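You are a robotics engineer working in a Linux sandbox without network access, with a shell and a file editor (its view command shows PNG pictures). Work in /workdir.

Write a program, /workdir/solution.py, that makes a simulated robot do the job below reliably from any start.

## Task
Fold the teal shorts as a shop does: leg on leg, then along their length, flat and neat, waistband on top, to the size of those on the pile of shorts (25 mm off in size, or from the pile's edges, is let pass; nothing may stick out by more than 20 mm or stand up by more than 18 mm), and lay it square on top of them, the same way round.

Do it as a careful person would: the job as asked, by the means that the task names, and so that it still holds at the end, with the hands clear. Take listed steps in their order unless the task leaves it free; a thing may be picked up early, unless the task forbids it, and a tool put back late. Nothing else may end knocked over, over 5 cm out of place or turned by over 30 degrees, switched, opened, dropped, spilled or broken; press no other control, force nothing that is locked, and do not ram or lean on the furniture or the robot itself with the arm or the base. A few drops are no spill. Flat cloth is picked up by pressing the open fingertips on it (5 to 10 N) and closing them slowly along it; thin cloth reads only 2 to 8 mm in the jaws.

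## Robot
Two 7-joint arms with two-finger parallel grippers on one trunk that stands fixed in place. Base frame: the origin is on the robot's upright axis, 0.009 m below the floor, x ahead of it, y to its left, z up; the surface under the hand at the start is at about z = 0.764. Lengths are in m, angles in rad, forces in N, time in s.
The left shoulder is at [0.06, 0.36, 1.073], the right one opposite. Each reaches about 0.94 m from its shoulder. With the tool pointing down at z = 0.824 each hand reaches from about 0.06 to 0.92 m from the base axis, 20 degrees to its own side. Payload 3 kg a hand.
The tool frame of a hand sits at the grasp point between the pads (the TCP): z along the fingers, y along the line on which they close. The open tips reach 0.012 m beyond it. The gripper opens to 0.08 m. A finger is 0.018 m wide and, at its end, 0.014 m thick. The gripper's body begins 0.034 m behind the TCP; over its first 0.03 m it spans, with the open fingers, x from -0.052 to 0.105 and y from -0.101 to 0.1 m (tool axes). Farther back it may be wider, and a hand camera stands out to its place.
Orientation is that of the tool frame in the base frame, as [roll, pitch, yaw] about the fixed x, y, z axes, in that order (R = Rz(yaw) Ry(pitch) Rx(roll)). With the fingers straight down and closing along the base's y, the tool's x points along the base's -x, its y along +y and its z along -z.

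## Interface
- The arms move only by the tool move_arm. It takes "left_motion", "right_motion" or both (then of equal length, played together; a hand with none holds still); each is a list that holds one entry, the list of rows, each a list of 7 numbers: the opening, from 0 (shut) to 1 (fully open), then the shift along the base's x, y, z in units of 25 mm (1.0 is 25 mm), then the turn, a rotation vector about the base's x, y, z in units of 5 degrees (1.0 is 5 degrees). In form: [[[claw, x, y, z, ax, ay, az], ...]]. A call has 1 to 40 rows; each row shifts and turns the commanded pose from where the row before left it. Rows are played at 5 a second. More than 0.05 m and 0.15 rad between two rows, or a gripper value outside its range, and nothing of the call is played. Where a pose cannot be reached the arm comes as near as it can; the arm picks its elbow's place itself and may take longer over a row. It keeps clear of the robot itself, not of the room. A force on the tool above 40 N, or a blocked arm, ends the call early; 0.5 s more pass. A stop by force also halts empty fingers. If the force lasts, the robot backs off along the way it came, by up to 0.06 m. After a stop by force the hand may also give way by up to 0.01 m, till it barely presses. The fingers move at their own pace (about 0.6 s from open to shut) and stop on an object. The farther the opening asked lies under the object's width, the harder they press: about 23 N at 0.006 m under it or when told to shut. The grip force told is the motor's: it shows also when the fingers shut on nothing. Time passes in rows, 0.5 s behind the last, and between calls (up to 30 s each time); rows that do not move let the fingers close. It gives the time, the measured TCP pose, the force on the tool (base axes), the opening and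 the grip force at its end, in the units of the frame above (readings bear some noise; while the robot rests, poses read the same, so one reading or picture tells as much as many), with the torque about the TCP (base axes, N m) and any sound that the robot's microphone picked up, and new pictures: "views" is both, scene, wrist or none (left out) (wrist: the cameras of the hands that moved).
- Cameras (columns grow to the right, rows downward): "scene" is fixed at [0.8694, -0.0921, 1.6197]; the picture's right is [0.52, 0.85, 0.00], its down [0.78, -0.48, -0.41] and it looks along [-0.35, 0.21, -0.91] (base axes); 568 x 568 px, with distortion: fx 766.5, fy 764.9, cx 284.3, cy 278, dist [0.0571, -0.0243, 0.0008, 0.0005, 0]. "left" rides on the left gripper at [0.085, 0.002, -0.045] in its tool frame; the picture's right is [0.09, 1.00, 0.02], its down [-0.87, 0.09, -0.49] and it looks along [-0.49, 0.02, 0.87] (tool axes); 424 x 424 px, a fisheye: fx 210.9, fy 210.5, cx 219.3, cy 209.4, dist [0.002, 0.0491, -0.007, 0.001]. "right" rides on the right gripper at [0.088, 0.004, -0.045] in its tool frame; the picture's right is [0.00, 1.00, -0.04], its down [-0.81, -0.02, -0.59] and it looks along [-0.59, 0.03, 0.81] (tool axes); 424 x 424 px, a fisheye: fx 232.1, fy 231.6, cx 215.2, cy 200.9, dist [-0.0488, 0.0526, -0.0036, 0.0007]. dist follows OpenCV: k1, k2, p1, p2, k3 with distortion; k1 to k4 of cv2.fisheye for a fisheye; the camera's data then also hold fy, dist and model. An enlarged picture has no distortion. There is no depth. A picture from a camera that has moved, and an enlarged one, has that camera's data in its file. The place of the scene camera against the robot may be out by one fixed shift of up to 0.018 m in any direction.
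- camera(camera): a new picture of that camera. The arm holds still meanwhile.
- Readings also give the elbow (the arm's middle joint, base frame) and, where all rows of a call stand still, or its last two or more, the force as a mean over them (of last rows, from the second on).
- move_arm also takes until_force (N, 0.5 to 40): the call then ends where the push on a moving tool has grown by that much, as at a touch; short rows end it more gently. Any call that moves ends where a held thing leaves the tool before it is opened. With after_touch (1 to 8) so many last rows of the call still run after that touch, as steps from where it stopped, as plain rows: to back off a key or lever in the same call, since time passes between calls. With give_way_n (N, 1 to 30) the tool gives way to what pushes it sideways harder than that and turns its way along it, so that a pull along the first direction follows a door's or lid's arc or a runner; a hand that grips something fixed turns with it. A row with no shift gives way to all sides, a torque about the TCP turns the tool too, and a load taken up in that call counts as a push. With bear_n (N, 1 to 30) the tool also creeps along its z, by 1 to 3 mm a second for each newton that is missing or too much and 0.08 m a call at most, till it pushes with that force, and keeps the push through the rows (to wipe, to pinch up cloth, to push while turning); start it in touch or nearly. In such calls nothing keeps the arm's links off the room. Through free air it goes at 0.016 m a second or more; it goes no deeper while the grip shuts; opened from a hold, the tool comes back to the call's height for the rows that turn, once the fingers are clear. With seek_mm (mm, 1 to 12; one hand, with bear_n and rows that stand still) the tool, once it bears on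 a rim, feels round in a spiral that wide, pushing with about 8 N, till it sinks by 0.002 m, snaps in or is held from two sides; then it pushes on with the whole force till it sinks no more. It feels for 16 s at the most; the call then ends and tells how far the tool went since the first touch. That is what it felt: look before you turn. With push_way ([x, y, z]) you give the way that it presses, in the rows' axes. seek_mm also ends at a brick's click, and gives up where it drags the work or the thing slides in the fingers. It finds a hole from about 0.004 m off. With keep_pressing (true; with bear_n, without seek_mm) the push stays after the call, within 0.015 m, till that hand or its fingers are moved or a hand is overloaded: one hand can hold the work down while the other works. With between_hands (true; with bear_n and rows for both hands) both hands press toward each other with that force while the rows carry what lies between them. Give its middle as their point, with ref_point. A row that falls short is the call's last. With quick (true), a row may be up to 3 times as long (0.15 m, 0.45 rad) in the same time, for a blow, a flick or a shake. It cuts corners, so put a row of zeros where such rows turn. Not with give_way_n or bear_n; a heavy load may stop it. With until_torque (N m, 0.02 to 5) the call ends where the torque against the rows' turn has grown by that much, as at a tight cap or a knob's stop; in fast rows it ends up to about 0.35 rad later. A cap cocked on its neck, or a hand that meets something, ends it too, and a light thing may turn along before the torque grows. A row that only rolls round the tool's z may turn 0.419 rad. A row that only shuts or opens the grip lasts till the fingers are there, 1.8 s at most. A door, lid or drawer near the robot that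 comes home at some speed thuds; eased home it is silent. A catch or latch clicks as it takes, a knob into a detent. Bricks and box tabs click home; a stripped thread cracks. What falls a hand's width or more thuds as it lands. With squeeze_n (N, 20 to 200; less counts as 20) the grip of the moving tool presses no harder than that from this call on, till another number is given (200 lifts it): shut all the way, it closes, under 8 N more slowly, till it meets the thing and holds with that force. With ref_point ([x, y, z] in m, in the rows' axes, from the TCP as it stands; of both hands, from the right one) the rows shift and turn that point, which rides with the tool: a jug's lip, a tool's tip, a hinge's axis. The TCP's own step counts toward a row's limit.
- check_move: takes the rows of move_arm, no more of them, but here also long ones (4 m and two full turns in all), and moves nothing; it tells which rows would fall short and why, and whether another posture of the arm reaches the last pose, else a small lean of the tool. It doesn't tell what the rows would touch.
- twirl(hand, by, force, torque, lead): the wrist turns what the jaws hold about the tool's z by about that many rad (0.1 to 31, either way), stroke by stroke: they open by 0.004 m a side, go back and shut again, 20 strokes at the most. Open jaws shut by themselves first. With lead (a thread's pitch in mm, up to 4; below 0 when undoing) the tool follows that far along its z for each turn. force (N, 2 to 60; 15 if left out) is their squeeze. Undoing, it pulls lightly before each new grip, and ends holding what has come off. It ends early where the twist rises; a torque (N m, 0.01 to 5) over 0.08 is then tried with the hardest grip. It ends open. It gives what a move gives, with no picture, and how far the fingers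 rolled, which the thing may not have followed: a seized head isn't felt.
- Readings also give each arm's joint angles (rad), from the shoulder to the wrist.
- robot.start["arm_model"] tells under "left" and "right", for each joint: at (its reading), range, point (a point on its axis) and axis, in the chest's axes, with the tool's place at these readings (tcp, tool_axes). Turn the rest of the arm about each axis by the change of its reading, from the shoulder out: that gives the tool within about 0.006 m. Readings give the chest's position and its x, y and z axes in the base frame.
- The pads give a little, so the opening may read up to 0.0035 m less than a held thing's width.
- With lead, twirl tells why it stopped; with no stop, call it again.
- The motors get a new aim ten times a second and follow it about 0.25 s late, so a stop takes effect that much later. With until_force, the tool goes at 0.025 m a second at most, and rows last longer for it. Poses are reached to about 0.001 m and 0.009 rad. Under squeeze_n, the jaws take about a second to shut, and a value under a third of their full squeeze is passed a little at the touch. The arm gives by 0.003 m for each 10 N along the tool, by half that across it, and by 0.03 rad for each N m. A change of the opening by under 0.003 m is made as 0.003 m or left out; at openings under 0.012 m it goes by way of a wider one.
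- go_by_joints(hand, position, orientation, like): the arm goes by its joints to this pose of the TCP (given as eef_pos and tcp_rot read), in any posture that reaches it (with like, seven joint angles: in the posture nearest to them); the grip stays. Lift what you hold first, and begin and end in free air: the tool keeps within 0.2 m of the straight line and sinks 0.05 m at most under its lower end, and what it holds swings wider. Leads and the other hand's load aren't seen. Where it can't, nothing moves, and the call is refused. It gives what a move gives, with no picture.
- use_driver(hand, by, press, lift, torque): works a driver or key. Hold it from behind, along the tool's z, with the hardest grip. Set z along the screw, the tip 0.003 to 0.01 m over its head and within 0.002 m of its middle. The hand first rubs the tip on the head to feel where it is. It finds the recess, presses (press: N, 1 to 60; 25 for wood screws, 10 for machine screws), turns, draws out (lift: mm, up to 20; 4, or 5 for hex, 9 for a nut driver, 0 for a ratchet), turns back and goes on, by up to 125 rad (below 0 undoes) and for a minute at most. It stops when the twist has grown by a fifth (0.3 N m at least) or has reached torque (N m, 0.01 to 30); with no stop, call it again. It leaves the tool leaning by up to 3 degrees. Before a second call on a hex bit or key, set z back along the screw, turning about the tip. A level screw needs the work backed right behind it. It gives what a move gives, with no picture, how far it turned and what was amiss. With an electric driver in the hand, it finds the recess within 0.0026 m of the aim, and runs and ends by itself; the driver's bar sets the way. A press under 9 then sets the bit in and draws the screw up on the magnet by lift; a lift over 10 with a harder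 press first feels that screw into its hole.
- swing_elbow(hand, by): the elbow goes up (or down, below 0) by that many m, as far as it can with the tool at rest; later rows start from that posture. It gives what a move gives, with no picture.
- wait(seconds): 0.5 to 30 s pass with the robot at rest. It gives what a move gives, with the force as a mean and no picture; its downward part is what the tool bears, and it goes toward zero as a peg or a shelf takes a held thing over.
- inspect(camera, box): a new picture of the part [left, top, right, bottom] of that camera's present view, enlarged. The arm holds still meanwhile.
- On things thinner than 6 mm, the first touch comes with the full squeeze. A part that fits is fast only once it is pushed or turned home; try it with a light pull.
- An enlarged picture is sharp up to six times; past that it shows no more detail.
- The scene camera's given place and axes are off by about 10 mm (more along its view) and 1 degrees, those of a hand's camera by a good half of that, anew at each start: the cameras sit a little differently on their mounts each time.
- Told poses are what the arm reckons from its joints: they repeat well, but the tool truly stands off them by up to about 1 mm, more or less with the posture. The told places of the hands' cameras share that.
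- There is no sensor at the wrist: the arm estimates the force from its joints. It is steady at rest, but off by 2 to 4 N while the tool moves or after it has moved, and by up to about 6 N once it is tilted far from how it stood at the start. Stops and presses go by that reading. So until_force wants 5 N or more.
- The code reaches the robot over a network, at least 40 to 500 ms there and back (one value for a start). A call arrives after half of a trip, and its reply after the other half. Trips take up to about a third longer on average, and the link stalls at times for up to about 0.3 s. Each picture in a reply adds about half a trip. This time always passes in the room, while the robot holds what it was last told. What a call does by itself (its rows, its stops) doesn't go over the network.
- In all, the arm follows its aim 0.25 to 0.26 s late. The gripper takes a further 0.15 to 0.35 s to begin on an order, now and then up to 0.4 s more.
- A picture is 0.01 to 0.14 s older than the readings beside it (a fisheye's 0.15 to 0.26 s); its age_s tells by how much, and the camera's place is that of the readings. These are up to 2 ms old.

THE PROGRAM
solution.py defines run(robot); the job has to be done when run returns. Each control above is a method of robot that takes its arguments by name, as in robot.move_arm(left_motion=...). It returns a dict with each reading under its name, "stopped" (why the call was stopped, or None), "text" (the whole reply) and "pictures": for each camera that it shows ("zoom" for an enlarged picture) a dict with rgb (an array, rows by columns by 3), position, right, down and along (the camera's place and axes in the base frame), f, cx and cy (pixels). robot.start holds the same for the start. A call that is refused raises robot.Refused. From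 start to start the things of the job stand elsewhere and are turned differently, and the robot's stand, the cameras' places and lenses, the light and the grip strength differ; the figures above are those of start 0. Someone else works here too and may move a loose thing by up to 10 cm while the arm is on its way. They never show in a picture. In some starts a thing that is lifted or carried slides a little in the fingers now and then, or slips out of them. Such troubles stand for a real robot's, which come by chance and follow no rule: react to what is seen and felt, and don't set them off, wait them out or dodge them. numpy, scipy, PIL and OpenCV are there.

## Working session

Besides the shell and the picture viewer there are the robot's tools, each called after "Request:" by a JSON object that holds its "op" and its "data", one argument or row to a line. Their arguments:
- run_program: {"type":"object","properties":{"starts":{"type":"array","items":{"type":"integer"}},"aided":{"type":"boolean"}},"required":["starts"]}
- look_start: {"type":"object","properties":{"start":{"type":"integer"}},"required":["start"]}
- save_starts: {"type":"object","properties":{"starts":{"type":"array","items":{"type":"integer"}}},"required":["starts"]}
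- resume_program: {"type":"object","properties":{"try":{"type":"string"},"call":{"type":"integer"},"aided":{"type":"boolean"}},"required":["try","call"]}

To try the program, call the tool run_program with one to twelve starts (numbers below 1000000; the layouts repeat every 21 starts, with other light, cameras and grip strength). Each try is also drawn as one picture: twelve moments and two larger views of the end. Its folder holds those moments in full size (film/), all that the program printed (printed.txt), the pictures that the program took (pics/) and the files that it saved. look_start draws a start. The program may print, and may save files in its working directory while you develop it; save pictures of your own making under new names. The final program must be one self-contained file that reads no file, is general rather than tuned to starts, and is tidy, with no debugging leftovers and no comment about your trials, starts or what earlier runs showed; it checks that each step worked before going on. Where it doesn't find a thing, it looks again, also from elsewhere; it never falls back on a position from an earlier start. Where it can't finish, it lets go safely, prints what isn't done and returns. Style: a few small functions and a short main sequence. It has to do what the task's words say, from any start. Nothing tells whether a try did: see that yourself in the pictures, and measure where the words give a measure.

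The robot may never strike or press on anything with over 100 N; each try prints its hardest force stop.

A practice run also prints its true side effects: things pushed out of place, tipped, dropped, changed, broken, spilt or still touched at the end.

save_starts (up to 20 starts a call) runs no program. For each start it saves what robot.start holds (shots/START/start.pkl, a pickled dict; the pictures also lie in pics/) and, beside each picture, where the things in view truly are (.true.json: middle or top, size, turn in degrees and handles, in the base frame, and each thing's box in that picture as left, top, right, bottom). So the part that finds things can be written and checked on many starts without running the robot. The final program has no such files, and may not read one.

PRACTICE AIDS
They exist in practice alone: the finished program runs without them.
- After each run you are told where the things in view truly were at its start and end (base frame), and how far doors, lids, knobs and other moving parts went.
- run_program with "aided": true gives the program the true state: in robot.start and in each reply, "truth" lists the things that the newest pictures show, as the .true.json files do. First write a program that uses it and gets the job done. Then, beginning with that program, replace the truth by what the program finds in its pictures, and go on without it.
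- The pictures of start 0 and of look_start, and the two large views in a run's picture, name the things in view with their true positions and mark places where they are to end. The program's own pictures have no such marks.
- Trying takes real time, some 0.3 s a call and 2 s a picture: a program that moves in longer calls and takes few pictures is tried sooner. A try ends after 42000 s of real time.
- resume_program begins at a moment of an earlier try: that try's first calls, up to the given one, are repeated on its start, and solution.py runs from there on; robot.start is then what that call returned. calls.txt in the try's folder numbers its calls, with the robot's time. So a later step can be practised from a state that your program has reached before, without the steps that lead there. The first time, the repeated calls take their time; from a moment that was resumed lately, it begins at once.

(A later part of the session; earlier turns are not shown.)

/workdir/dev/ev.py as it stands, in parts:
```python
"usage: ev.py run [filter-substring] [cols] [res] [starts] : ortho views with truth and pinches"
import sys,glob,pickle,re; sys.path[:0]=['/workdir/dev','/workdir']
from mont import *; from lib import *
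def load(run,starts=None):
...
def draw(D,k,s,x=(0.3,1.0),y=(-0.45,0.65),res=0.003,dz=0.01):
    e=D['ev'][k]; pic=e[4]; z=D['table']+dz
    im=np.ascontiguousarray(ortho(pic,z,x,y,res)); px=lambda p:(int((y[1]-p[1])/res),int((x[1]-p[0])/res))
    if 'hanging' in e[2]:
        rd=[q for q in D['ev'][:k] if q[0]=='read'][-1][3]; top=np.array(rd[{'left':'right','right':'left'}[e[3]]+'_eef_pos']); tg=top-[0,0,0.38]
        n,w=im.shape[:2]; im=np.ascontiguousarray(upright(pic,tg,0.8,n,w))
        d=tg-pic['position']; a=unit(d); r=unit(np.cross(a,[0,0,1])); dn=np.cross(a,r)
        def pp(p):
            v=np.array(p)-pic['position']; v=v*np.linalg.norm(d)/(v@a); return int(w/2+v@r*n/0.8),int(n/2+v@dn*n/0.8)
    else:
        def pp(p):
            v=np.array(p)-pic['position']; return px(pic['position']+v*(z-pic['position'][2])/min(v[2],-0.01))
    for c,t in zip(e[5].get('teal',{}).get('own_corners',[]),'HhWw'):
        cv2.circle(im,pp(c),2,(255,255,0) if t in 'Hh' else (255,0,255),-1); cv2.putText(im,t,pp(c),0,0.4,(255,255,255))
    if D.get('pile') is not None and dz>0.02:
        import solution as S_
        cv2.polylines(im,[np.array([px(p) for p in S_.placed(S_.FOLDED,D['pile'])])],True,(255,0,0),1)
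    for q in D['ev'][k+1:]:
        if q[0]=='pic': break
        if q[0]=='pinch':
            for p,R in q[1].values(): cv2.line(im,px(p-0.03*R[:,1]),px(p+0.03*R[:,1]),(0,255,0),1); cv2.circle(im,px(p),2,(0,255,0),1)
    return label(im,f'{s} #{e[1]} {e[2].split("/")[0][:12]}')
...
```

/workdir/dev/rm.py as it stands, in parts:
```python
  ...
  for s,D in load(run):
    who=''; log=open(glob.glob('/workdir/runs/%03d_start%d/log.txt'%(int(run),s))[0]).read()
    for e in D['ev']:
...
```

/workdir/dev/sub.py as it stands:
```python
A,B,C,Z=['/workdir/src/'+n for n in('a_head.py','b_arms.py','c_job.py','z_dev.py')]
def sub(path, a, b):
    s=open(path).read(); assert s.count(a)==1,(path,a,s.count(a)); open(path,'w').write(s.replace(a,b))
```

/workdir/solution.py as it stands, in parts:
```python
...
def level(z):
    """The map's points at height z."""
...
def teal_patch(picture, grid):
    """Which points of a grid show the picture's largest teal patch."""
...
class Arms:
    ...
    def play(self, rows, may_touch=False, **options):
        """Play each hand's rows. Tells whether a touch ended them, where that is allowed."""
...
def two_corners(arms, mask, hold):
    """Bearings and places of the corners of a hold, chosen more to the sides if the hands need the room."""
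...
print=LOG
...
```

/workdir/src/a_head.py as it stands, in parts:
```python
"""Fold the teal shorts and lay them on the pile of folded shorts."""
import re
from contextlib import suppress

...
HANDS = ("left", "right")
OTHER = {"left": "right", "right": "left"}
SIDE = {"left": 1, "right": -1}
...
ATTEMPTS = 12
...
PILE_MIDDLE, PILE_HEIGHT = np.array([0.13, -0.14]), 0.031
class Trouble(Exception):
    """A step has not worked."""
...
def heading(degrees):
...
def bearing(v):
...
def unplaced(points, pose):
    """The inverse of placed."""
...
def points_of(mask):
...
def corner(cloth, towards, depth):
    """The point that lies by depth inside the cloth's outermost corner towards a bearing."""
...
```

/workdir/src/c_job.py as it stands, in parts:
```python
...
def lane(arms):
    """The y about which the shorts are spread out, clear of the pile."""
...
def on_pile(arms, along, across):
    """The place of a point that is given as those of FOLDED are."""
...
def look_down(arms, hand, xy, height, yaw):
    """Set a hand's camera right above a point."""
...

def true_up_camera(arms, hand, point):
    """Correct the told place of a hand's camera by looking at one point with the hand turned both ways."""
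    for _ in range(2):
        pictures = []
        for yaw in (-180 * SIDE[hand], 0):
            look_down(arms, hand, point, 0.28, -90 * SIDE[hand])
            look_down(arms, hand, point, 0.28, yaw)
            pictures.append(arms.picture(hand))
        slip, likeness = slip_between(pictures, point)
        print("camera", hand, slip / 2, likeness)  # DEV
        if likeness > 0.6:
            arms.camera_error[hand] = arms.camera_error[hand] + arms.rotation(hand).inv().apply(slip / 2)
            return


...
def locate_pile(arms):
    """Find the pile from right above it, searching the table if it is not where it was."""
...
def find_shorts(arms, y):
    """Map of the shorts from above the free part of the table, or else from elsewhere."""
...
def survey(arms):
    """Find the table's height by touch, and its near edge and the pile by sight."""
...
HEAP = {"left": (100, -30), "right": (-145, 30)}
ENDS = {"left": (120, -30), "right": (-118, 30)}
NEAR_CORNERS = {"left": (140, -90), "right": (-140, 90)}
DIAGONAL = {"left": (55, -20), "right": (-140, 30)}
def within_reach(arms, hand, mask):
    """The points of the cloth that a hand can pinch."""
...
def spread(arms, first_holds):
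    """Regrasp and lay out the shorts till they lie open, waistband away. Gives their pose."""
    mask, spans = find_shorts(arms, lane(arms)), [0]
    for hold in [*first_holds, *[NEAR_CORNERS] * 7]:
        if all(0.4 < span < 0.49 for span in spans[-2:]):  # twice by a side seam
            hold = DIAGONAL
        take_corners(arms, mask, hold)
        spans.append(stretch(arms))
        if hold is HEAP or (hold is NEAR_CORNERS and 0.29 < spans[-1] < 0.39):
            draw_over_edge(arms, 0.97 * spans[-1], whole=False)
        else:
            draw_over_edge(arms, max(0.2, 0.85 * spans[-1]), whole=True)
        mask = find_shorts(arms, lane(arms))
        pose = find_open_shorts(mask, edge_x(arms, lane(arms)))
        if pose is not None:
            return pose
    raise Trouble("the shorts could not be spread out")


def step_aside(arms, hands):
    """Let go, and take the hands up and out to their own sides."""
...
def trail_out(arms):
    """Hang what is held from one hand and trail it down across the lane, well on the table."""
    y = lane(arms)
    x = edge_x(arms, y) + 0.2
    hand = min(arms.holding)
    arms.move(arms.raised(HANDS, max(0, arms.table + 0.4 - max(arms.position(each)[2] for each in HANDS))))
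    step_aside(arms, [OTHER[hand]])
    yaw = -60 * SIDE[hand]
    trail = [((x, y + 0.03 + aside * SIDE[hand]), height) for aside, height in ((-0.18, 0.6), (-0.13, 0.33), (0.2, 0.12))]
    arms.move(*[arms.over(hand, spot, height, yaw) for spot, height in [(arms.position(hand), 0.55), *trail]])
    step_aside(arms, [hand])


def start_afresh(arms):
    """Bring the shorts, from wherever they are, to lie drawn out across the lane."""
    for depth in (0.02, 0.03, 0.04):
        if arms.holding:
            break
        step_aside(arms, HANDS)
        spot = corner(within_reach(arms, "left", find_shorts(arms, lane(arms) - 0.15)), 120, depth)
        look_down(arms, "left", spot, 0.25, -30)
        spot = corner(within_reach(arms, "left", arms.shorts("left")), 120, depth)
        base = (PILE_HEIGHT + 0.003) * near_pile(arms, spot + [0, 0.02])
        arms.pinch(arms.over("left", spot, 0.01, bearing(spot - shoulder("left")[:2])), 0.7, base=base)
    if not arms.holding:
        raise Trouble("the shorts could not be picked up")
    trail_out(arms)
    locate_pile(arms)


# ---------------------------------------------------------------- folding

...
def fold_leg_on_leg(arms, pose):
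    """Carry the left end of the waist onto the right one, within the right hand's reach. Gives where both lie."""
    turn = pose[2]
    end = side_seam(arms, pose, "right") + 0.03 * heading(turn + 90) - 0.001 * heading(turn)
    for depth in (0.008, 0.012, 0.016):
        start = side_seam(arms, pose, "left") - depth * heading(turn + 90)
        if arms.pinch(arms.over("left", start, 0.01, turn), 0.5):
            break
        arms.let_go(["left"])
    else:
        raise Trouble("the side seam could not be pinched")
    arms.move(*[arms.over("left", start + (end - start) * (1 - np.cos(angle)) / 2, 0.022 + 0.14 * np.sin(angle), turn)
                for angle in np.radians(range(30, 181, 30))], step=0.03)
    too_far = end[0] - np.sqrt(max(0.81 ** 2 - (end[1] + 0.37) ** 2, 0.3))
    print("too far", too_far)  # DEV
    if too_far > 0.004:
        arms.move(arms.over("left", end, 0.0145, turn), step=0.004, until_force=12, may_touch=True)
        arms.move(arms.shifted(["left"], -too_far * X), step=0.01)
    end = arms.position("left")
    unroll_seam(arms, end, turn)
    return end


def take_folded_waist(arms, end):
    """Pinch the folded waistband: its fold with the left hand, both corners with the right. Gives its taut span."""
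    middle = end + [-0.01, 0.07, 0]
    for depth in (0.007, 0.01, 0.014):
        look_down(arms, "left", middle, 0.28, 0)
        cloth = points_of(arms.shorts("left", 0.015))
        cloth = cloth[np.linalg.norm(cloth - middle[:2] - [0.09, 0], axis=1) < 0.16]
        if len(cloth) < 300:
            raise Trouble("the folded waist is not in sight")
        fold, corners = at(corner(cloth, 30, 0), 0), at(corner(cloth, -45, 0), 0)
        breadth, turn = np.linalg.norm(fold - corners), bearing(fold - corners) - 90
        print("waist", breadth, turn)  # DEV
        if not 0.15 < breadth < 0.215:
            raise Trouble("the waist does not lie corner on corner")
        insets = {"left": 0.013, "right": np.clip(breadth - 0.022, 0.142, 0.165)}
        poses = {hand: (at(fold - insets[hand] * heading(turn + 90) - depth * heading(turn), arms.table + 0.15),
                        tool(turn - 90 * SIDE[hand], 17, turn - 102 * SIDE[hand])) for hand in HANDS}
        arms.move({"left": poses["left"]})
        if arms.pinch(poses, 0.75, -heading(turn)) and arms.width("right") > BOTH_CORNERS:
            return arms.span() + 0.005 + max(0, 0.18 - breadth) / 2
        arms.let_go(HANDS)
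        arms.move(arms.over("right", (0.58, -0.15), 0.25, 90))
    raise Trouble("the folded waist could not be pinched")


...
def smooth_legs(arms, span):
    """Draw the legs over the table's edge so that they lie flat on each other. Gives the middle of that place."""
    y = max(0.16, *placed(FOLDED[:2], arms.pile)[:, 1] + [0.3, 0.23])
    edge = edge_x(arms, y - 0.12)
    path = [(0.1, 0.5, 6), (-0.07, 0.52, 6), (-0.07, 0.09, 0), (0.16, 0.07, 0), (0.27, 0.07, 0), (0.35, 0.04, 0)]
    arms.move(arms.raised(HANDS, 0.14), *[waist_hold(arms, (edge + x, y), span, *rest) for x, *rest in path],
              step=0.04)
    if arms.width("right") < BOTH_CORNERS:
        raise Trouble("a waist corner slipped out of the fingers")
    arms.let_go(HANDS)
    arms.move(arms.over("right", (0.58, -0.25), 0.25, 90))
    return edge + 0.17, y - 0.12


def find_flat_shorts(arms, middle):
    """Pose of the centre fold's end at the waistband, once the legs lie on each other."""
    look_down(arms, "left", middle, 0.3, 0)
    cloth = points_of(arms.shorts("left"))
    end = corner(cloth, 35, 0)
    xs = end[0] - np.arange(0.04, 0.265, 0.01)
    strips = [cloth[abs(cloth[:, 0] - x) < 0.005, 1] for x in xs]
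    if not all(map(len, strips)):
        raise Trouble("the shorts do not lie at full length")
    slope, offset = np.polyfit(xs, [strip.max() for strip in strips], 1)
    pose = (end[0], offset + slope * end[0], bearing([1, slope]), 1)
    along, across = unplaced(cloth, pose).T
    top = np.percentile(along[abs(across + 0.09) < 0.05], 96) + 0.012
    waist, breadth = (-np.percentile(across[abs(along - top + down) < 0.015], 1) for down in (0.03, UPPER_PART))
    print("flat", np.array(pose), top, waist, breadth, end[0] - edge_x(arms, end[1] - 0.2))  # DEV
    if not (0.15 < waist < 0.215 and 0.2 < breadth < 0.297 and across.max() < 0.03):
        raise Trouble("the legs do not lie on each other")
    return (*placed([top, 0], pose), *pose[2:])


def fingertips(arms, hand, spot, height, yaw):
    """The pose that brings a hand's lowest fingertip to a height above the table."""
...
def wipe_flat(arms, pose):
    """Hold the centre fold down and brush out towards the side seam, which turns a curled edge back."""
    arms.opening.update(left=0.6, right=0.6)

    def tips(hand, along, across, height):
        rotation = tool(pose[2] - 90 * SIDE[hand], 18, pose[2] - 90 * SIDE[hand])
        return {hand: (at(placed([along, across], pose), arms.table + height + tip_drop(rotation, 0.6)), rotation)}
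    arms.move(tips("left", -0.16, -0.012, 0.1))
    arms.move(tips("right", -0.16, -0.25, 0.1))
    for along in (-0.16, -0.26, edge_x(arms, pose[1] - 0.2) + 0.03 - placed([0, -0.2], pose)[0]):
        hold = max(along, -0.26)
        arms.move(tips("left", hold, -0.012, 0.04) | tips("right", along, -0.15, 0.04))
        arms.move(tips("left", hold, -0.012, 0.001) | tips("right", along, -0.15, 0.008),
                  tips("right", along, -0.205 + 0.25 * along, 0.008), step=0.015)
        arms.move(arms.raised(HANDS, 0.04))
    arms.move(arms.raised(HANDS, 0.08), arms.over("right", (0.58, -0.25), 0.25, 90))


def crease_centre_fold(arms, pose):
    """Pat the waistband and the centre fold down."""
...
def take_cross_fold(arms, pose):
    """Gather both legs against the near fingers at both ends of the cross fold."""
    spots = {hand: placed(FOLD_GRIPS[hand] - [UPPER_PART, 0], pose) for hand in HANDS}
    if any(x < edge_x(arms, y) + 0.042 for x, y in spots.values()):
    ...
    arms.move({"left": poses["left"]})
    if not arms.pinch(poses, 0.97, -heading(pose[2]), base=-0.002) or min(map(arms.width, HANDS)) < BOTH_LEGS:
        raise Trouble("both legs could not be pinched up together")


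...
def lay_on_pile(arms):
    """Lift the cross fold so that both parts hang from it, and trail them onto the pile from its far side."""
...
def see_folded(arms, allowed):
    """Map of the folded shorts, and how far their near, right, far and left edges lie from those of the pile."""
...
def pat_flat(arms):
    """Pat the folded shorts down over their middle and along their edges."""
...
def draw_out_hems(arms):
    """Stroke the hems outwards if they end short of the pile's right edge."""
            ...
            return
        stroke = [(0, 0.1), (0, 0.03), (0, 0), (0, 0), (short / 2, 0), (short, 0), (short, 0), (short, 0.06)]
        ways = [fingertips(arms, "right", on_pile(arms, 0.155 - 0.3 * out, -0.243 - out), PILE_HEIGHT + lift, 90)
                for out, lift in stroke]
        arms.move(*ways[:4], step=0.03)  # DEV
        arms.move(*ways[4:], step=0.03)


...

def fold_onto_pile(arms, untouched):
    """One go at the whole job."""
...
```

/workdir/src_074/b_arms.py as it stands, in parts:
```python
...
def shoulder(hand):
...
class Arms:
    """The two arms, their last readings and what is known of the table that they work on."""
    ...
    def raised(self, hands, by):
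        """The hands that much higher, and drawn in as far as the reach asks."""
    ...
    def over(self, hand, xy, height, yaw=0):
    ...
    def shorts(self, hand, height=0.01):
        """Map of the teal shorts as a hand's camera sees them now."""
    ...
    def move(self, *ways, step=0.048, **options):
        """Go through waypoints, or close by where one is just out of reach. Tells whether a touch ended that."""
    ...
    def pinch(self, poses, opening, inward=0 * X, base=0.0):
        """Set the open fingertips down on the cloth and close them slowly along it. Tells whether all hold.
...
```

View /workdir/view/b.jpg

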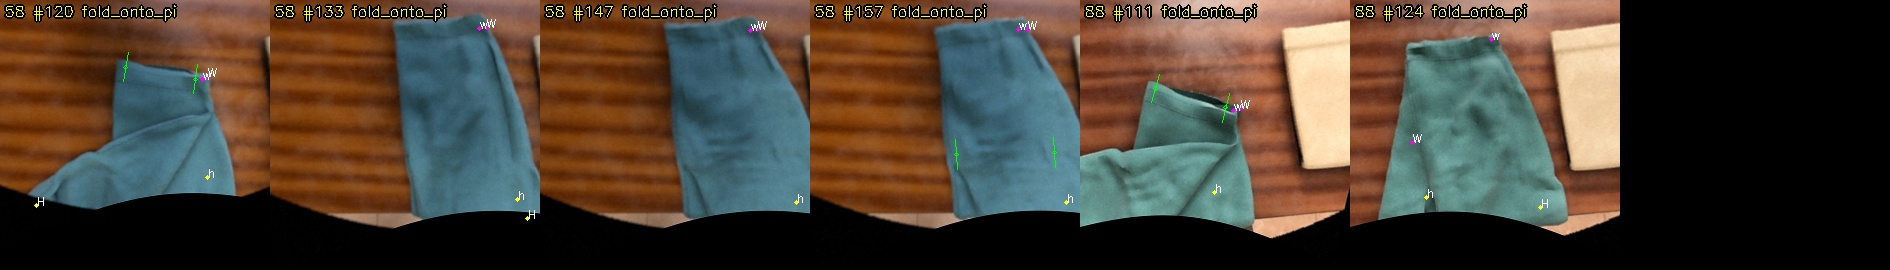

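View /workdir/view/a.jpg

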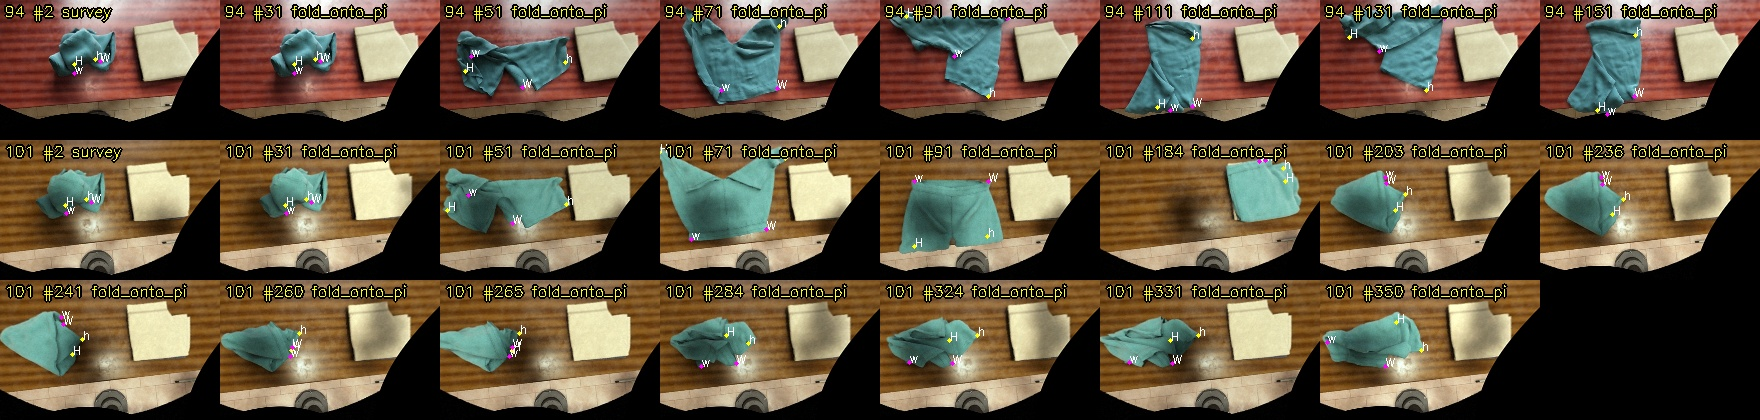

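```bash
cd /workdir && cat > dev/nc.py <<'E'
import sys,re,glob; sys.path[:0]=['/workdir/dev','/workdir']
from ev import *
import solution as S
class Ar: pass
rows=[]
for run in sys.argv[1:]:
  for s,D in load(run):
    a=Ar(); a.edge=D['edge']; n=0
    log=open('/workdir/runs/%03d_start%d/log.txt'%(int(run),s)).read()
    for e in D['ev']:
        if e[0]=='pic' and 'afresh' in e[2]: n=0
        if e[0]=='pic' and 'spread/find_shorts' in e[2]:
            n+=1
            rest=log[log.index('#%d '%(e[1]-1)):]; m=re.search(r'^(span (\S+)|too far|A step)',rest,re.M)
            if n<3 or not m or not m[2] or 'teal' not in e[5]: continue
            mask=S.teal_patch(e[4],S.level(D['table']+0.01)); C=np.array(e[5]['teal']['own_corners'])[:,:2]; o=[]
            for hold in (S.NEAR_CORNERS,S.ENDS):
                try:
                    sp=S.two_corners(a,mask,hold)[1]
                    o.append('%.3f '%np.linalg.norm(sp['left']-sp['right'])+''.join('HhWw-'[np.r_[np.linalg.norm(C-sp[h],axis=1),0.05].argmin()] for h in S.HANDS))
                except S.Trouble: o.append('0 none')
            rows.append(f'{o[0]} -> {m[2]} | ends {o[1]} | {run}/{s}/{n}')
good=[r for r in rows if 0.29<float(r.split()[3])<0.39]
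print(len(good),sorted(r.split()[0] for r in good)); print('\n'.join(sorted(set(rows)-set(good))))
E
python dev/nc.py 49 56 58 66 72 73 74; for r in runs/07[234]_*; do grep -m2 "fold_onto_pile/take_cross_fold/pinch\|fold_along/take_cross_fold/pinch" $r/log.txt | tail -1 | grep -o "F[0-9]*" | tr -d '\n'; echo -n " "; done; echo; for r in runs/07[234]_*; do grep -m2 "take_folded_waist/pinch l" $r/log.txt | tail -1 | grep -o "F[0-9]*" | tr -d '\n';  grep -m1 "smooth_legs l" $r/log.txt | grep -o "w[0-9.]*" | tail -1| tr -d '\n'; echo -n " "; done
```

```text
79 ['0.204', '0.245', '0.290', '0.295', '0.311', '0.312', '0.318', '0.319', '0.322', '0.323', '0.323', '0.323', '0.324', '0.324', '0.325', '0.326', '0.327', '0.327', '0.329', '0.329', '0.332', '0.332', '0.333', '0.335', '0.335', '0.335', '0.337', '0.337', '0.337', '0.338', '0.338', '0.338', '0.339', '0.339', '0.339', '0.340', '0.340', '0.340', '0.340', '0.340', '0.340', '0.341', '0.341', '0.342', '0.342', '0.343', '0.343', '0.343', '0.343', '0.343', '0.343', '0.343', '0.345', '0.345', '0.346', '0.346', '0.347', '0.347', '0.347', '0.347', '0.348', '0.349', '0.349', '0.349', '0.350', '0.350', '0.351', '0.352', '0.354', '0.355', '0.356', '0.357', '0.357', '0.357', '0.358', '0.358', '0.361', '0.361', '0.363']
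0.212 -h -> 0.224 | ends 0.535 -h | 74/94/4
0.220 -W -> 0.447 | ends 0.257 -W | 72/47/4
0.220 -h -> 0.234 | ends 0.425 Hh | 72/47/3
0.231 -h -> 0.226 | ends 0.470 Hh | 74/94/6
0.249 -W -> 0.262 | ends 0.255 -W | 66/20/3
0.283 wW -> 0.553 | ends 0.365 -W | 74/94/3
0.291 -- -> 0.476 | ends 0.293 -- | 74/94/5
0.291 wW -> 0.29 | ends 0.297 wW | 56/12/3
0.317 HW -> 0.645 | ends 0.416 H- | 49/18/3
0.345 wW -> 0.521 | ends 0.349 wW | 49/15/6
0.358 -h -> 0.578 | ends 0.482 Hh | 72/47/5
0.361 Hw -> 0.542 | ends 0.507 Hh | 49/12/3
0.369 -W -> 0.444 | ends 0.463 HW | 58/8/4
0.371 -- -> 0.557 | ends 0.372 -- | 66/20/4
0.375 -h -> 0.623 | ends 0.464 H- | 49/13/3
0.378 -h -> 0.621 | ends 0.443 Hh | 58/8/5
0.390 Hh -> 0.614 | ends 0.426 H- | 49/15/5
0.437 -- -> 0.481 | ends 0.441 -- | 49/15/4
0.467 Hh -> 0.645 | ends 0.472 Hh | 49/13/3
0.468 Hh -> 0.66 | ends 0.500 Hh | 49/12/5
0.499 Hh -> 0.433 | ends 0.503 Hh | 56/12/4
0.519 Hh -> 0.659 | ends 0.526 Hh | 49/8/3
F10F10  F10F11 F14F9 F11F11  F8F13  F7F14 F13F12 F9F11 F7F9 F8F11 F9F9 F10F12 F12F13 F10F12  F11F11 F10F13 F8F10 F9F12 F13F14 F11F9 F13F10 F13F12 F6F10 F13F11 F8F15 F9F13  F12F6 F12F8  F10F12 F10F7 
F2F2w6.2 F3F2w6.5 F2F2w7.2 F6F2w6.9 F3F2w6.4 F6F2w8.8 F2F3w7.2 F5F3w7.4 F2F3w6.8 F1F4w7.7 F3F1w6.3 F3F2w6.2 F2F4w5.0 F3F2w7.5 F7F1w5.1 F5F3w7.0 F2F4w7.2 F2F3 F1F4w7.9 F3F4w6.5 F6F3w7.2 F2F4w4.9 F5F5w7.0 F3F2w4.9 F6F3w4.6 F6F2w7.6 F2F4w4.6 F3F2w6.6 F2F3w6.7 F2F3w8.0 F3F2w8.3 F3F3w6.4 F0F1w7.1  F2F4w6.1 F1F2w7.3 
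```

```bash
cd /workdir && PYTHONPATH=dev python - <<'E'
from sub import *
sub(C,'0.03 * heading(turn + 90) - 0.001 * heading(turn)','0.029 * heading(turn + 90) - 0.003 * heading(turn)')
sub(C,'max(0.81 ** 2','max(0.805 ** 2')
sub(C,'arms.pinch(poses, 0.75, -heading(turn))','arms.pinch(poses, 0.75, -heading(turn), base=-0.0007)')
sub(C,'base=-0.002)','base=-0.0023)')
sub(C,'''        if all(0.4 < span < 0.49 for span in spans[-2:]):  # twice by a side seam
            hold = DIAGONAL
''','''        if all(0.4 < span < 0.49 for span in spans[-2:]):  # twice by a side seam
            hold = DIAGONAL
        elif hold is NEAR_CORNERS and math.dist(*two_corners(arms, mask, hold)[1].values()) < 0.27:  # one leg's hem
            hold = ENDS
''')
sub(A,'import re\n','import math\nimport re\n')
sub(C,'''    trail = [((x, y + 0.03 + aside * SIDE[hand]), height) for aside, height in ((-0.18, 0.6), (-0.13, 0.33), (0.2, 0.12))]
''','''    trail = [((x, y + aside * SIDE[hand]), height) for aside, height in ((-0.15, 0.6), (-0.1, 0.33), (0.16, 0.12))]
''')
s=open(C).read()
a=s.index('def start_afresh'); b=s.index('# ---------------------------------------------------------------- folding')
s=s[:a]+'''def pick_up(arms, towards):
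    """Pinch the shorts, wherever they lie, by their outermost corner towards a bearing."""
    for depth in (0.02, 0.03, 0.04):
        step_aside(arms, HANDS)
        mask = find_shorts(arms, lane(arms) - 0.15)
        spot = corner(points_of(mask), towards, depth)
        hand = "right" if spot[1] < 0 or math.dist(spot, shoulder("right")[:2]) < 0.78 else "left"
        spot = corner(within_reach(arms, hand, mask), towards, depth)
        step_aside(arms, [OTHER[hand]])
        look_down(arms, hand, spot, 0.25, -30 * SIDE[hand])
        spot = corner(within_reach(arms, hand, arms.shorts(hand)), towards, depth)
        base = (PILE_HEIGHT + 0.002) * (abs(unplaced(spot, arms.pile) - PILE_MIDDLE) < 0.15).all()
        if arms.pinch(arms.over(hand, spot, 0.01, bearing(spot - shoulder(hand)[:2])), 0.7, base=base):
            return
    raise Trouble("the shorts could not be picked up")


def start_afresh(arms, attempt):
    """Bring the shorts to lie drawn out across the lane, by another corner at each attempt."""
    if not arms.holding:
        pick_up(arms, (120, -100, -150, -70)[attempt % 4])
    trail_out(arms)
    locate_pile(arms)


'''+s[b:]
a=s.index('def fold_onto_pile')
s=s[:a]+'''def fold_onto_pile(arms, first_holds):
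    """Spread the shorts out, fold them twice and lay them on the pile. Gives how far their edges lie from its edges."""
    corners = fold_leg_on_leg(arms, spread(arms, first_holds))
    middle = smooth_legs(arms, take_folded_waist(arms, corners))
    wipe_flat(arms, find_flat_shorts(arms, middle))
    crease_centre_fold(arms, find_flat_shorts(arms, middle))
    locate_pile(arms)
    park_right(arms)
    take_cross_fold(arms, find_flat_shorts(arms, middle))
    lay_on_pile(arms)
    pat_flat(arms)
    draw_out_hems(arms)
    return see_folded(arms, 0.02)[1]


def give_up(arms):
    with suppress(Trouble, arms.robot.Refused):
        if arms.holding:
            trail_out(arms)
    with suppress(Trouble, arms.robot.Refused):
        step_aside(arms, HANDS)
    print("Not done: the teal shorts do not lie neatly folded on the pile.")


def run(robot):
    arms = Arms(robot)
    for attempt in range(ATTEMPTS):
        try:
            untouched = arms.pile is None
            if untouched:
                survey(arms)
            else:
                start_afresh(arms, attempt)
            off = fold_onto_pile(arms, [HEAP, ENDS] if untouched else [ENDS])
            print(f"The teal shorts lie folded on the pile, within {1000 * abs(off).max():.0f} mm of its edges.")
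            return
        except (Trouble, robot.Refused) as trouble:
            print("A step has not worked:", trouble)
    give_up(arms)
'''
s=s.replace('arms.move(arms.raised(HANDS, 0.08), arms.over("right", (0.58, -0.25), 0.25, 90))','arms.move(arms.raised(HANDS, 0.08))\n    park_right(arms)')
s=s.replace('arms.move(arms.over("right", (0.58, -0.25), 0.25, 90))','park_right(arms)').replace('arms.move(arms.over("right", (0.58, -0.15), 0.25, 90))','park_right(arms)')
s=s.replace('''def true_up_camera''','''def park_right(arms):
    """Take the right hand out of the left camera's view."""
    arms.move(arms.over("right", (0.58, -0.25), 0.25, 90))


def true_up_camera''')
open(C,'w').write(s)
sub(C,'''        stroke = [(0, 0.1), (0, 0.03), (0, 0), (0, 0), (short / 2, 0), (short, 0), (short, 0), (short, 0.06)]
        ways = [fingertips(arms, "right", on_pile(arms, 0.155 - 0.3 * out, -0.243 - out), PILE_HEIGHT + lift, 90)
                for out, lift in stroke]
        arms.move(*ways[:4], step=0.03)  # DEV
        arms.move(*ways[4:], step=0.03)
''','''        spots = np.linspace(on_pile(arms, 0.155, -0.243), on_pile(arms, 0.153 - 0.3 * short, -0.248 - short), 5)
        stroke = [(spots[0], 0.1), *[(spot, -0.003) for spot in (spots[0], *spots, spots[-1])], (spots[-1], 0.06)]
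        arms.move(*[fingertips(arms, "right", spot, PILE_HEIGHT + lift, 90) for spot, lift in stroke], step=0.03)
''')
sub(C,'''    along, across = unplaced(cloth, pose).T
''','''    along, across = unplaced(cloth, pose).T
    if abs(pose[2]) > 20 or across.max() > 0.03:
        raise Trouble("the centre fold does not lie straight")
''')
sub(C,' and 0.2 < breadth < 0.297 and across.max() < 0.03)',' and 0.2 < breadth < 0.297)')
E
cat > fin.sh <<'E'
cd /workdir; cat src/a_head.py src/b_arms.py src/c_job.py | grep -v '# DEV$' > solution.py; python -c "import solution"; python -m pyflakes solution.py 2>/dev/null; awk 'length>120{print FILENAME": "FNR": "length}' solution.py; wc -l solution.py; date
E
sh fin.sh; sed -n '/^def spread/,$p' solution.py
```

```text
solution.py: 675: 122
929 solution.py
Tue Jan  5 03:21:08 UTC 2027
def spread(arms, first_holds):
    """Regrasp and lay out the shorts till they lie open, waistband away. Gives their pose."""
    mask, spans = find_shorts(arms, lane(arms)), [0]
    for hold in [*first_holds, *[NEAR_CORNERS] * 7]:
        if all(0.4 < span < 0.49 for span in spans[-2:]):  # twice by a side seam
            hold = DIAGONAL
        elif hold is NEAR_CORNERS and math.dist(*two_corners(arms, mask, hold)[1].values()) < 0.27:  # one leg's hem
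            hold = ENDS
        take_corners(arms, mask, hold)
        spans.append(stretch(arms))
        if hold is HEAP or (hold is NEAR_CORNERS and 0.29 < spans[-1] < 0.39):
            draw_over_edge(arms, 0.97 * spans[-1], whole=False)
        else:
            draw_over_edge(arms, max(0.2, 0.85 * spans[-1]), whole=True)
        mask = find_shorts(arms, lane(arms))
        pose = find_open_shorts(mask, edge_x(arms, lane(arms)))
        if pose is not None:
            return pose
    raise Trouble("the shorts could not be spread out")


def step_aside(arms, hands):
    """Let go, and take the hands up and out to their own sides."""
    arms.let_go(hands, 0.7)
    arms.move({hand: reaching(hand, at((0.5, 0.55 * SIDE[hand]), arms.table + 0.35), -60 * SIDE[hand])
               for hand in hands})


def trail_out(arms):
    """Hang what is held from one hand and trail it down across the lane, well on the table."""
    y = lane(arms)
    x = edge_x(arms, y) + 0.2
    hand = min(arms.holding)
    arms.move(arms.raised(HANDS, max(0, arms.table + 0.4 - max(arms.position(each)[2] for each in HANDS))))
    step_aside(arms, [OTHER[hand]])
    yaw = -60 * SIDE[hand]
    trail = [((x, y + aside * SIDE[hand]), height) for aside, height in ((-0.15, 0.6), (-0.1, 0.33), (0.16, 0.12))]
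    arms.move(*[arms.over(hand, spot, height, yaw) for spot, height in [(arms.position(hand), 0.55), *trail]])
    step_aside(arms, [hand])


def pick_up(arms, towards):
    """Pinch the shorts, wherever they lie, by their outermost corner towards a bearing."""
    for depth in (0.02, 0.03, 0.04):
        step_aside(arms, HANDS)
        mask = find_shorts(arms, lane(arms) - 0.15)
        spot = corner(points_of(mask), towards, depth)
        hand = "right" if spot[1] < 0 or math.dist(spot, shoulder("right")[:2]) < 0.78 else "left"
        spot = corner(within_reach(arms, hand, mask), towards, depth)
        step_aside(arms, [OTHER[hand]])
        look_down(arms, hand, spot, 0.25, -30 * SIDE[hand])
        spot = corner(within_reach(arms, hand, arms.shorts(hand)), towards, depth)
        base = (PILE_HEIGHT + 0.002) * (abs(unplaced(spot, arms.pile) - PILE_MIDDLE) < 0.15).all()
        if arms.pinch(arms.over(hand, spot, 0.01, bearing(spot - shoulder(hand)[:2])), 0.7, base=base):
            return
    raise Trouble("the shorts could not be picked up")


def start_afresh(arms, attempt):
    """Bring the shorts to lie drawn out across the lane, by another corner at each attempt."""
    if not arms.holding:
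        pick_up(arms, (120, -100, -150, -70)[attempt % 4])
    trail_out(arms)
    locate_pile(arms)


# ---------------------------------------------------------------- folding

def side_seam(arms, pose, hand):
    """The point of the side seam just below the waistband's left or right corner."""
    side, turn = SIDE[hand], pose[2]
    look_down(arms, "left", placed([-0.08, 0.18 * side], pose), 0.2, turn)
    cloth = points_of(arms.shorts("left", 0.015))
    ring = cloth[abs(np.linalg.norm(cloth - corner(cloth, turn + 35 * side, 0), axis=1) - 0.07) < 0.002]
    if len(ring) < 5:
        raise Trouble("the side seam was not found")
    return at(corner(ring, turn + 110 * side, 0), 0)


def unroll_seam(arms, seam, turn):
    """Let the side seam go and undo the pinch's crease: one finger holds the cloth, the other opens over it."""
    rotation, inward = tool(turn, 2, turn - 90), heading(turn + 90)
    arms.grip(["left"], 0.35)
    arms.move(arms.shifted(["left"], 0.04 * Z))
    arms.opening["left"] = 0.16
    arms.move(*[{"left": (at(seam + 0.045 * inward, arms.table + tip_drop(rotation, 0.16) + height), rotation)}
                for height in (0.04, 0.002)], step=0.012)
    arms.play({"left": [[opening, *(-0.224 * inward).tolist(), 0, 0, 0] for opening in (0.3, 0.44, 0.58, 0.72, 0.86, 1)]})
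    arms.let_go(["left"], 1)


def fold_leg_on_leg(arms, pose):
    """Carry the left end of the waist onto the right one, within the right hand's reach. Gives where both lie."""
    turn = pose[2]
    end = side_seam(arms, pose, "right") + 0.029 * heading(turn + 90) - 0.003 * heading(turn)
    for depth in (0.008, 0.012, 0.016):
        start = side_seam(arms, pose, "left") - depth * heading(turn + 90)
        if arms.pinch(arms.over("left", start, 0.01, turn), 0.5):
            break
        arms.let_go(["left"])
    else:
        raise Trouble("the side seam could not be pinched")
    arms.move(*[arms.over("left", start + (end - start) * (1 - np.cos(angle)) / 2, 0.022 + 0.14 * np.sin(angle), turn)
                for angle in np.radians(range(30, 181, 30))], step=0.03)
    too_far = end[0] - np.sqrt(max(0.805 ** 2 - (end[1] + 0.37) ** 2, 0.3))
    if too_far > 0.004:
        arms.move(arms.over("left", end, 0.0145, turn), step=0.004, until_force=12, may_touch=True)
        arms.move(arms.shifted(["left"], -too_far * X), step=0.01)
    end = arms.position("left")
    unroll_seam(arms, end, turn)
    return end


def take_folded_waist(arms, end):
    """Pinch the folded waistband: its fold with the left hand, both corners with the right. Gives its taut span."""
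    middle = end + [-0.01, 0.07, 0]
    for depth in (0.007, 0.01, 0.014):
        look_down(arms, "left", middle, 0.28, 0)
        cloth = points_of(arms.shorts("left", 0.015))
        cloth = cloth[np.linalg.norm(cloth - middle[:2] - [0.09, 0], axis=1) < 0.16]
        if len(cloth) < 300:
            raise Trouble("the folded waist is not in sight")
        fold, corners = at(corner(cloth, 30, 0), 0), at(corner(cloth, -45, 0), 0)
        breadth, turn = np.linalg.norm(fold - corners), bearing(fold - corners) - 90
        if not 0.15 < breadth < 0.215:
            raise Trouble("the waist does not lie corner on corner")
        insets = {"left": 0.013, "right": np.clip(breadth - 0.022, 0.142, 0.165)}
        poses = {hand: (at(fold - insets[hand] * heading(turn + 90) - depth * heading(turn), arms.table + 0.15),
                        tool(turn - 90 * SIDE[hand], 17, turn - 102 * SIDE[hand])) for hand in HANDS}
        arms.move({"left": poses["left"]})
        if arms.pinch(poses, 0.75, -heading(turn), base=-0.0007) and arms.width("right") > BOTH_CORNERS:
            return arms.span() + 0.005 + max(0, 0.18 - breadth) / 2
        arms.let_go(HANDS)
        park_right(arms)
    raise Trouble("the folded waist could not be pinched")


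def waist_hold(arms, fold, span, height, tilt):
    """Both hands on the folded waist. They lean towards each other, and ahead as far as the reach asks."""
    across = span * (np.cos(np.radians(tilt)) * Y + np.sin(np.radians(tilt)) * Z)
    for effort in np.arange(0, 3, 0.05):
        share, back = min(effort, 1), 0.05 * max(effort - 1, 0)
        left = at(fold, arms.table + max(height, 0.03 + 0.045 * share)) - back * X
        leans = {"left": 25 * share * X - 22 * Y, "right": 42 * share * X + 22 * Y}
        poses = {hand: (position, tool(-90 * SIDE[hand], np.linalg.norm(leans[hand]), bearing(leans[hand])))
                 for hand, position in zip(HANDS, (left, left - across))}
        if all(overreach(hand, position, rotation.apply(Z)) < 0.007 for hand, (position, rotation) in poses.items()):
            break
    return poses


def smooth_legs(arms, span):
    """Draw the legs over the table's edge so that they lie flat on each other. Gives the middle of that place."""
    y = max(0.16, *placed(FOLDED[:2], arms.pile)[:, 1] + [0.3, 0.23])
    edge = edge_x(arms, y - 0.12)
    path = [(0.1, 0.5, 6), (-0.07, 0.52, 6), (-0.07, 0.09, 0), (0.16, 0.07, 0), (0.27, 0.07, 0), (0.35, 0.04, 0)]
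    arms.move(arms.raised(HANDS, 0.14), *[waist_hold(arms, (edge + x, y), span, *rest) for x, *rest in path],
              step=0.04)
    if arms.width("right") < BOTH_CORNERS:
        raise Trouble("a waist corner slipped out of the fingers")
    arms.let_go(HANDS)
    park_right(arms)
    return edge + 0.17, y - 0.12


def find_flat_shorts(arms, middle):
    """Pose of the centre fold's end at the waistband, once the legs lie on each other."""
    look_down(arms, "left", middle, 0.3, 0)
    cloth = points_of(arms.shorts("left"))
    end = corner(cloth, 35, 0)
    xs = end[0] - np.arange(0.04, 0.265, 0.01)
    strips = [cloth[abs(cloth[:, 0] - x) < 0.005, 1] for x in xs]
    if not all(map(len, strips)):
        raise Trouble("the shorts do not lie at full length")
    slope, offset = np.polyfit(xs, [strip.max() for strip in strips], 1)
    pose = (end[0], offset + slope * end[0], bearing([1, slope]), 1)
    along, across = unplaced(cloth, pose).T
    if abs(pose[2]) > 20 or across.max() > 0.03:
        raise Trouble("the centre fold does not lie straight")
    top = np.percentile(along[abs(across + 0.09) < 0.05], 96) + 0.012
    waist, breadth = (-np.percentile(across[abs(along - top + down) < 0.015], 1) for down in (0.03, UPPER_PART))
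    if not (0.15 < waist < 0.215 and 0.2 < breadth < 0.297):
        raise Trouble("the legs do not lie on each other")
    return (*placed([top, 0], pose), *pose[2:])


def fingertips(arms, hand, spot, height, yaw):
    """The pose that brings a hand's lowest fingertip to a height above the table."""
    position, rotation = arms.over(hand, spot, height + 0.025, yaw)[hand]
    return {hand: (at(position, arms.table + height + tip_drop(rotation, arms.opening[hand])), rotation)}


def pat(arms, hand, spots, height):
    """Press the cloth down to a height above the table at each of some spots."""
    arms.opening[hand] = 0.15
    half_turn, turn = -100 * SIDE[hand], -185 * SIDE[hand]
    arms.move(arms.over(hand, spots[0], 0.18, half_turn), fingertips(arms, hand, spots[0], height + 0.1, turn))
    arms.move(*[fingertips(arms, hand, spot, height + lift, turn) for spot in spots for lift in (0.045, 0, 0, 0.045)],
              step=0.03)
    arms.move(arms.raised([hand], 0.06), arms.over(hand, spots[-1], 0.22, half_turn))


def wipe_flat(arms, pose):
    """Hold the centre fold down and brush out towards the side seam, which turns a curled edge back."""
    arms.opening.update(left=0.6, right=0.6)

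    def tips(hand, along, across, height):
        rotation = tool(pose[2] - 90 * SIDE[hand], 18, pose[2] - 90 * SIDE[hand])
        return {hand: (at(placed([along, across], pose), arms.table + height + tip_drop(rotation, 0.6)), rotation)}
    arms.move(tips("left", -0.16, -0.012, 0.1))
    arms.move(tips("right", -0.16, -0.25, 0.1))
    for along in (-0.16, -0.26, edge_x(arms, pose[1] - 0.2) + 0.03 - placed([0, -0.2], pose)[0]):
        hold = max(along, -0.26)
        arms.move(tips("left", hold, -0.012, 0.04) | tips("right", along, -0.15, 0.04))
        arms.move(tips("left", hold, -0.012, 0.001) | tips("right", along, -0.15, 0.008),
                  tips("right", along, -0.205 + 0.25 * along, 0.008), step=0.015)
        arms.move(arms.raised(HANDS, 0.04))
    arms.move(arms.raised(HANDS, 0.08))
    park_right(arms)


def crease_centre_fold(arms, pose):
    """Pat the waistband and the centre fold down."""
    spots = [*[(-0.02, across) for across in np.arange(-0.16, -0.03, 0.035)],
             *[(along, -0.014) for along in np.arange(-0.02, -0.28, -0.032)]]
    pat(arms, "left", placed(spots, pose), 0.003)


def take_cross_fold(arms, pose):
    """Gather both legs against the near fingers at both ends of the cross fold."""
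    spots = {hand: placed(FOLD_GRIPS[hand] - [UPPER_PART, 0], pose) for hand in HANDS}
    if any(x < edge_x(arms, y) + 0.042 for x, y in spots.values()):
        raise Trouble("the shorts do not lie far enough on the table")
    poses = {hand: (at(spots[hand], arms.table + 0.15), tool(pose[2] - 90 * SIDE[hand], 2, pose[2] - 90 * SIDE[hand]))
             for hand in HANDS}
    arms.move({"left": poses["left"]})
    if not arms.pinch(poses, 0.97, -heading(pose[2]), base=-0.0023) or min(map(arms.width, HANDS)) < BOTH_LEGS:
        raise Trouble("both legs could not be pinched up together")


# ---------------------------------------------------------------- laying them on the pile

# Ways of the cross fold over the pile: along it, height above it, and the leans of the left and the right hand.
HANG = [(0.02, 0.28, 40, 30)]
SWING_OUT = [(0.205, 0.28, 58, 40), (0.22, 0.24, 58, 40), (0.2, 0.15, 58, 35), (0.12, 0.13, 45, 30)]
SET_DOWN = [(0.06, 0.08, 32, 30), (0.023, 0.03, 30, 30)]
WITHDRAW = [(-0.015, 0.06, 30, 30), (-0.015, 0.15, 30, 30)]


def carry_fold(arms, path, **options):
    turn = arms.pile[2]
    arms.move(*[{hand: (at(on_pile(arms, *1.02 * FOLD_GRIPS[hand] + [along, 0.002]), arms.table + PILE_HEIGHT + height),
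                        tool(turn - 90 * SIDE[hand], lean, towards))
                 for hand, lean, towards in zip(HANDS, leans, (-33, turn))} for along, height, *leans in path],
              **options)


def lay_on_pile(arms):
    """Lift the cross fold so that both parts hang from it, and trail them onto the pile from its far side."""
    arms.move(arms.raised(HANDS, 0.29), step=0.04)
    carry_fold(arms, HANG, step=0.035)
    if min(map(arms.width, HANDS)) < BOTH_LEGS:
        raise Trouble("a leg slipped out of the fingers")
    arms.robot.wait(seconds=1)
    carry_fold(arms, SWING_OUT, step=0.1, quick=True)
    carry_fold(arms, SET_DOWN, step=0.02)
    arms.grip(HANDS, 0.4)
    carry_fold(arms, WITHDRAW, step=0.035)
    arms.move(arms.over("left", (0.6, 0.35), 0.3, -80))
    arms.unwind("right")


def see_folded(arms, allowed):
    """Map of the folded shorts, and how far their near, right, far and left edges lie from those of the pile."""
    look_down(arms, "right", placed(PILE_MIDDLE, arms.pile) - [0, 0.09], 0.31, 90)
    mask = arms.shorts("right", PILE_HEIGHT + 0.012)
    off = np.percentile(unplaced(points_of(mask), arms.pile), [0.2, 99.8], axis=0) - BOUNDS
    if abs(off).max() > allowed or abs(off[1] - off[0]).max() > allowed:
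        raise Trouble("the shorts do not lie square on the pile")
    return mask, off.ravel()


def pat_flat(arms):
    """Pat the folded shorts down over their middle and along their edges."""
    inner = (outside(see_folded(arms, 0.05)[0]) < -0.012).astype(np.uint8)
    rim = max(cv2.findContours(inner.T, cv2.RETR_EXTERNAL, cv2.CHAIN_APPROX_NONE)[0], key=len)[::10, 0]
    middle = [on_pile(arms, *spot) for spot in ((0.18, -0.16), (0.09, -0.2), (0.09, -0.09), (0.18, -0.08))]
    pat(arms, "right", [*middle, *MAP_ORIGIN + MAP_CELL * rim], PILE_HEIGHT + 0.005)


def draw_out_hems(arms):
    """Stroke the hems outwards if they end short of the pile's right edge."""
    for _ in range(3):
        short = see_folded(arms, 0.05)[1][1]
        if short < 0.012:
            return
        spots = np.linspace(on_pile(arms, 0.155, -0.243), on_pile(arms, 0.153 - 0.3 * short, -0.248 - short), 5)
        stroke = [(spots[0], 0.1), *[(spot, -0.003) for spot in (spots[0], *spots, spots[-1])], (spots[-1], 0.06)]
        arms.move(*[fingertips(arms, "right", spot, PILE_HEIGHT + lift, 90) for spot, lift in stroke], step=0.03)


# ---------------------------------------------------------------- the job

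def fold_onto_pile(arms, first_holds):
    """Spread the shorts out, fold them twice and lay them on the pile. Gives how far their edges lie from its edges."""
    corners = fold_leg_on_leg(arms, spread(arms, first_holds))
    middle = smooth_legs(arms, take_folded_waist(arms, corners))
    wipe_flat(arms, find_flat_shorts(arms, middle))
    crease_centre_fold(arms, find_flat_shorts(arms, middle))
    locate_pile(arms)
    park_right(arms)
    take_cross_fold(arms, find_flat_shorts(arms, middle))
    lay_on_pile(arms)
    pat_flat(arms)
    draw_out_hems(arms)
    return see_folded(arms, 0.02)[1]


def give_up(arms):
    with suppress(Trouble, arms.robot.Refused):
        if arms.holding:
            trail_out(arms)
    with suppress(Trouble, arms.robot.Refused):
        step_aside(arms, HANDS)
    print("Not done: the teal shorts do not lie neatly folded on the pile.")


def run(robot):
    arms = Arms(robot)
    for attempt in range(ATTEMPTS):
        try:
            untouched = arms.pile is None
            if untouched:
                survey(arms)
            else:
                start_afresh(arms, attempt)
            off = fold_onto_pile(arms, [HEAP, ENDS] if untouched else [ENDS])
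            print(f"The teal shorts lie folded on the pile, within {1000 * abs(off).max():.0f} mm of its edges.")
            return
        except (Trouble, robot.Refused) as trouble:
            print("A step has not worked:", trouble)
    give_up(arms)
```

```bash
cd /workdir && PYTHONPATH=dev python - <<'E'
from sub import *
sub(C,'''    arms.play({"left": [[opening, *(-0.224 * inward).tolist(), 0, 0, 0] for opening in (0.3, 0.44, 0.58, 0.72, 0.86, 1)]})
''','''    shift = (-0.224 * inward).tolist()
    arms.play({"left": [[opening, *shift, 0, 0, 0] for opening in (0.3, 0.44, 0.58, 0.72, 0.86, 1)]})
''')
E
sh fin.sh; cp -r src src_075; cp solution.py src_075/; ls runs/074_start83 runs/074_start83/film; ls runs/074_start83/pics | tail -4
```

```text
930 solution.py
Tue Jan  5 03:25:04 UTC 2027
runs/074_start83:
calls.txt
ev.pkl
film
film.png
log.txt
pics
printed.txt
solution.py

runs/074_start83/film:
00_0s.png
01_28s.png
02_48s.png
03_79s.png
04_97s.png
05_132s.png
06_156s.png
07_212s.png
08_257s.png
09_320s.png
10_389s.png
11_475s.png
243_left.json
243_left.png
244_right.json
244_right.png
```

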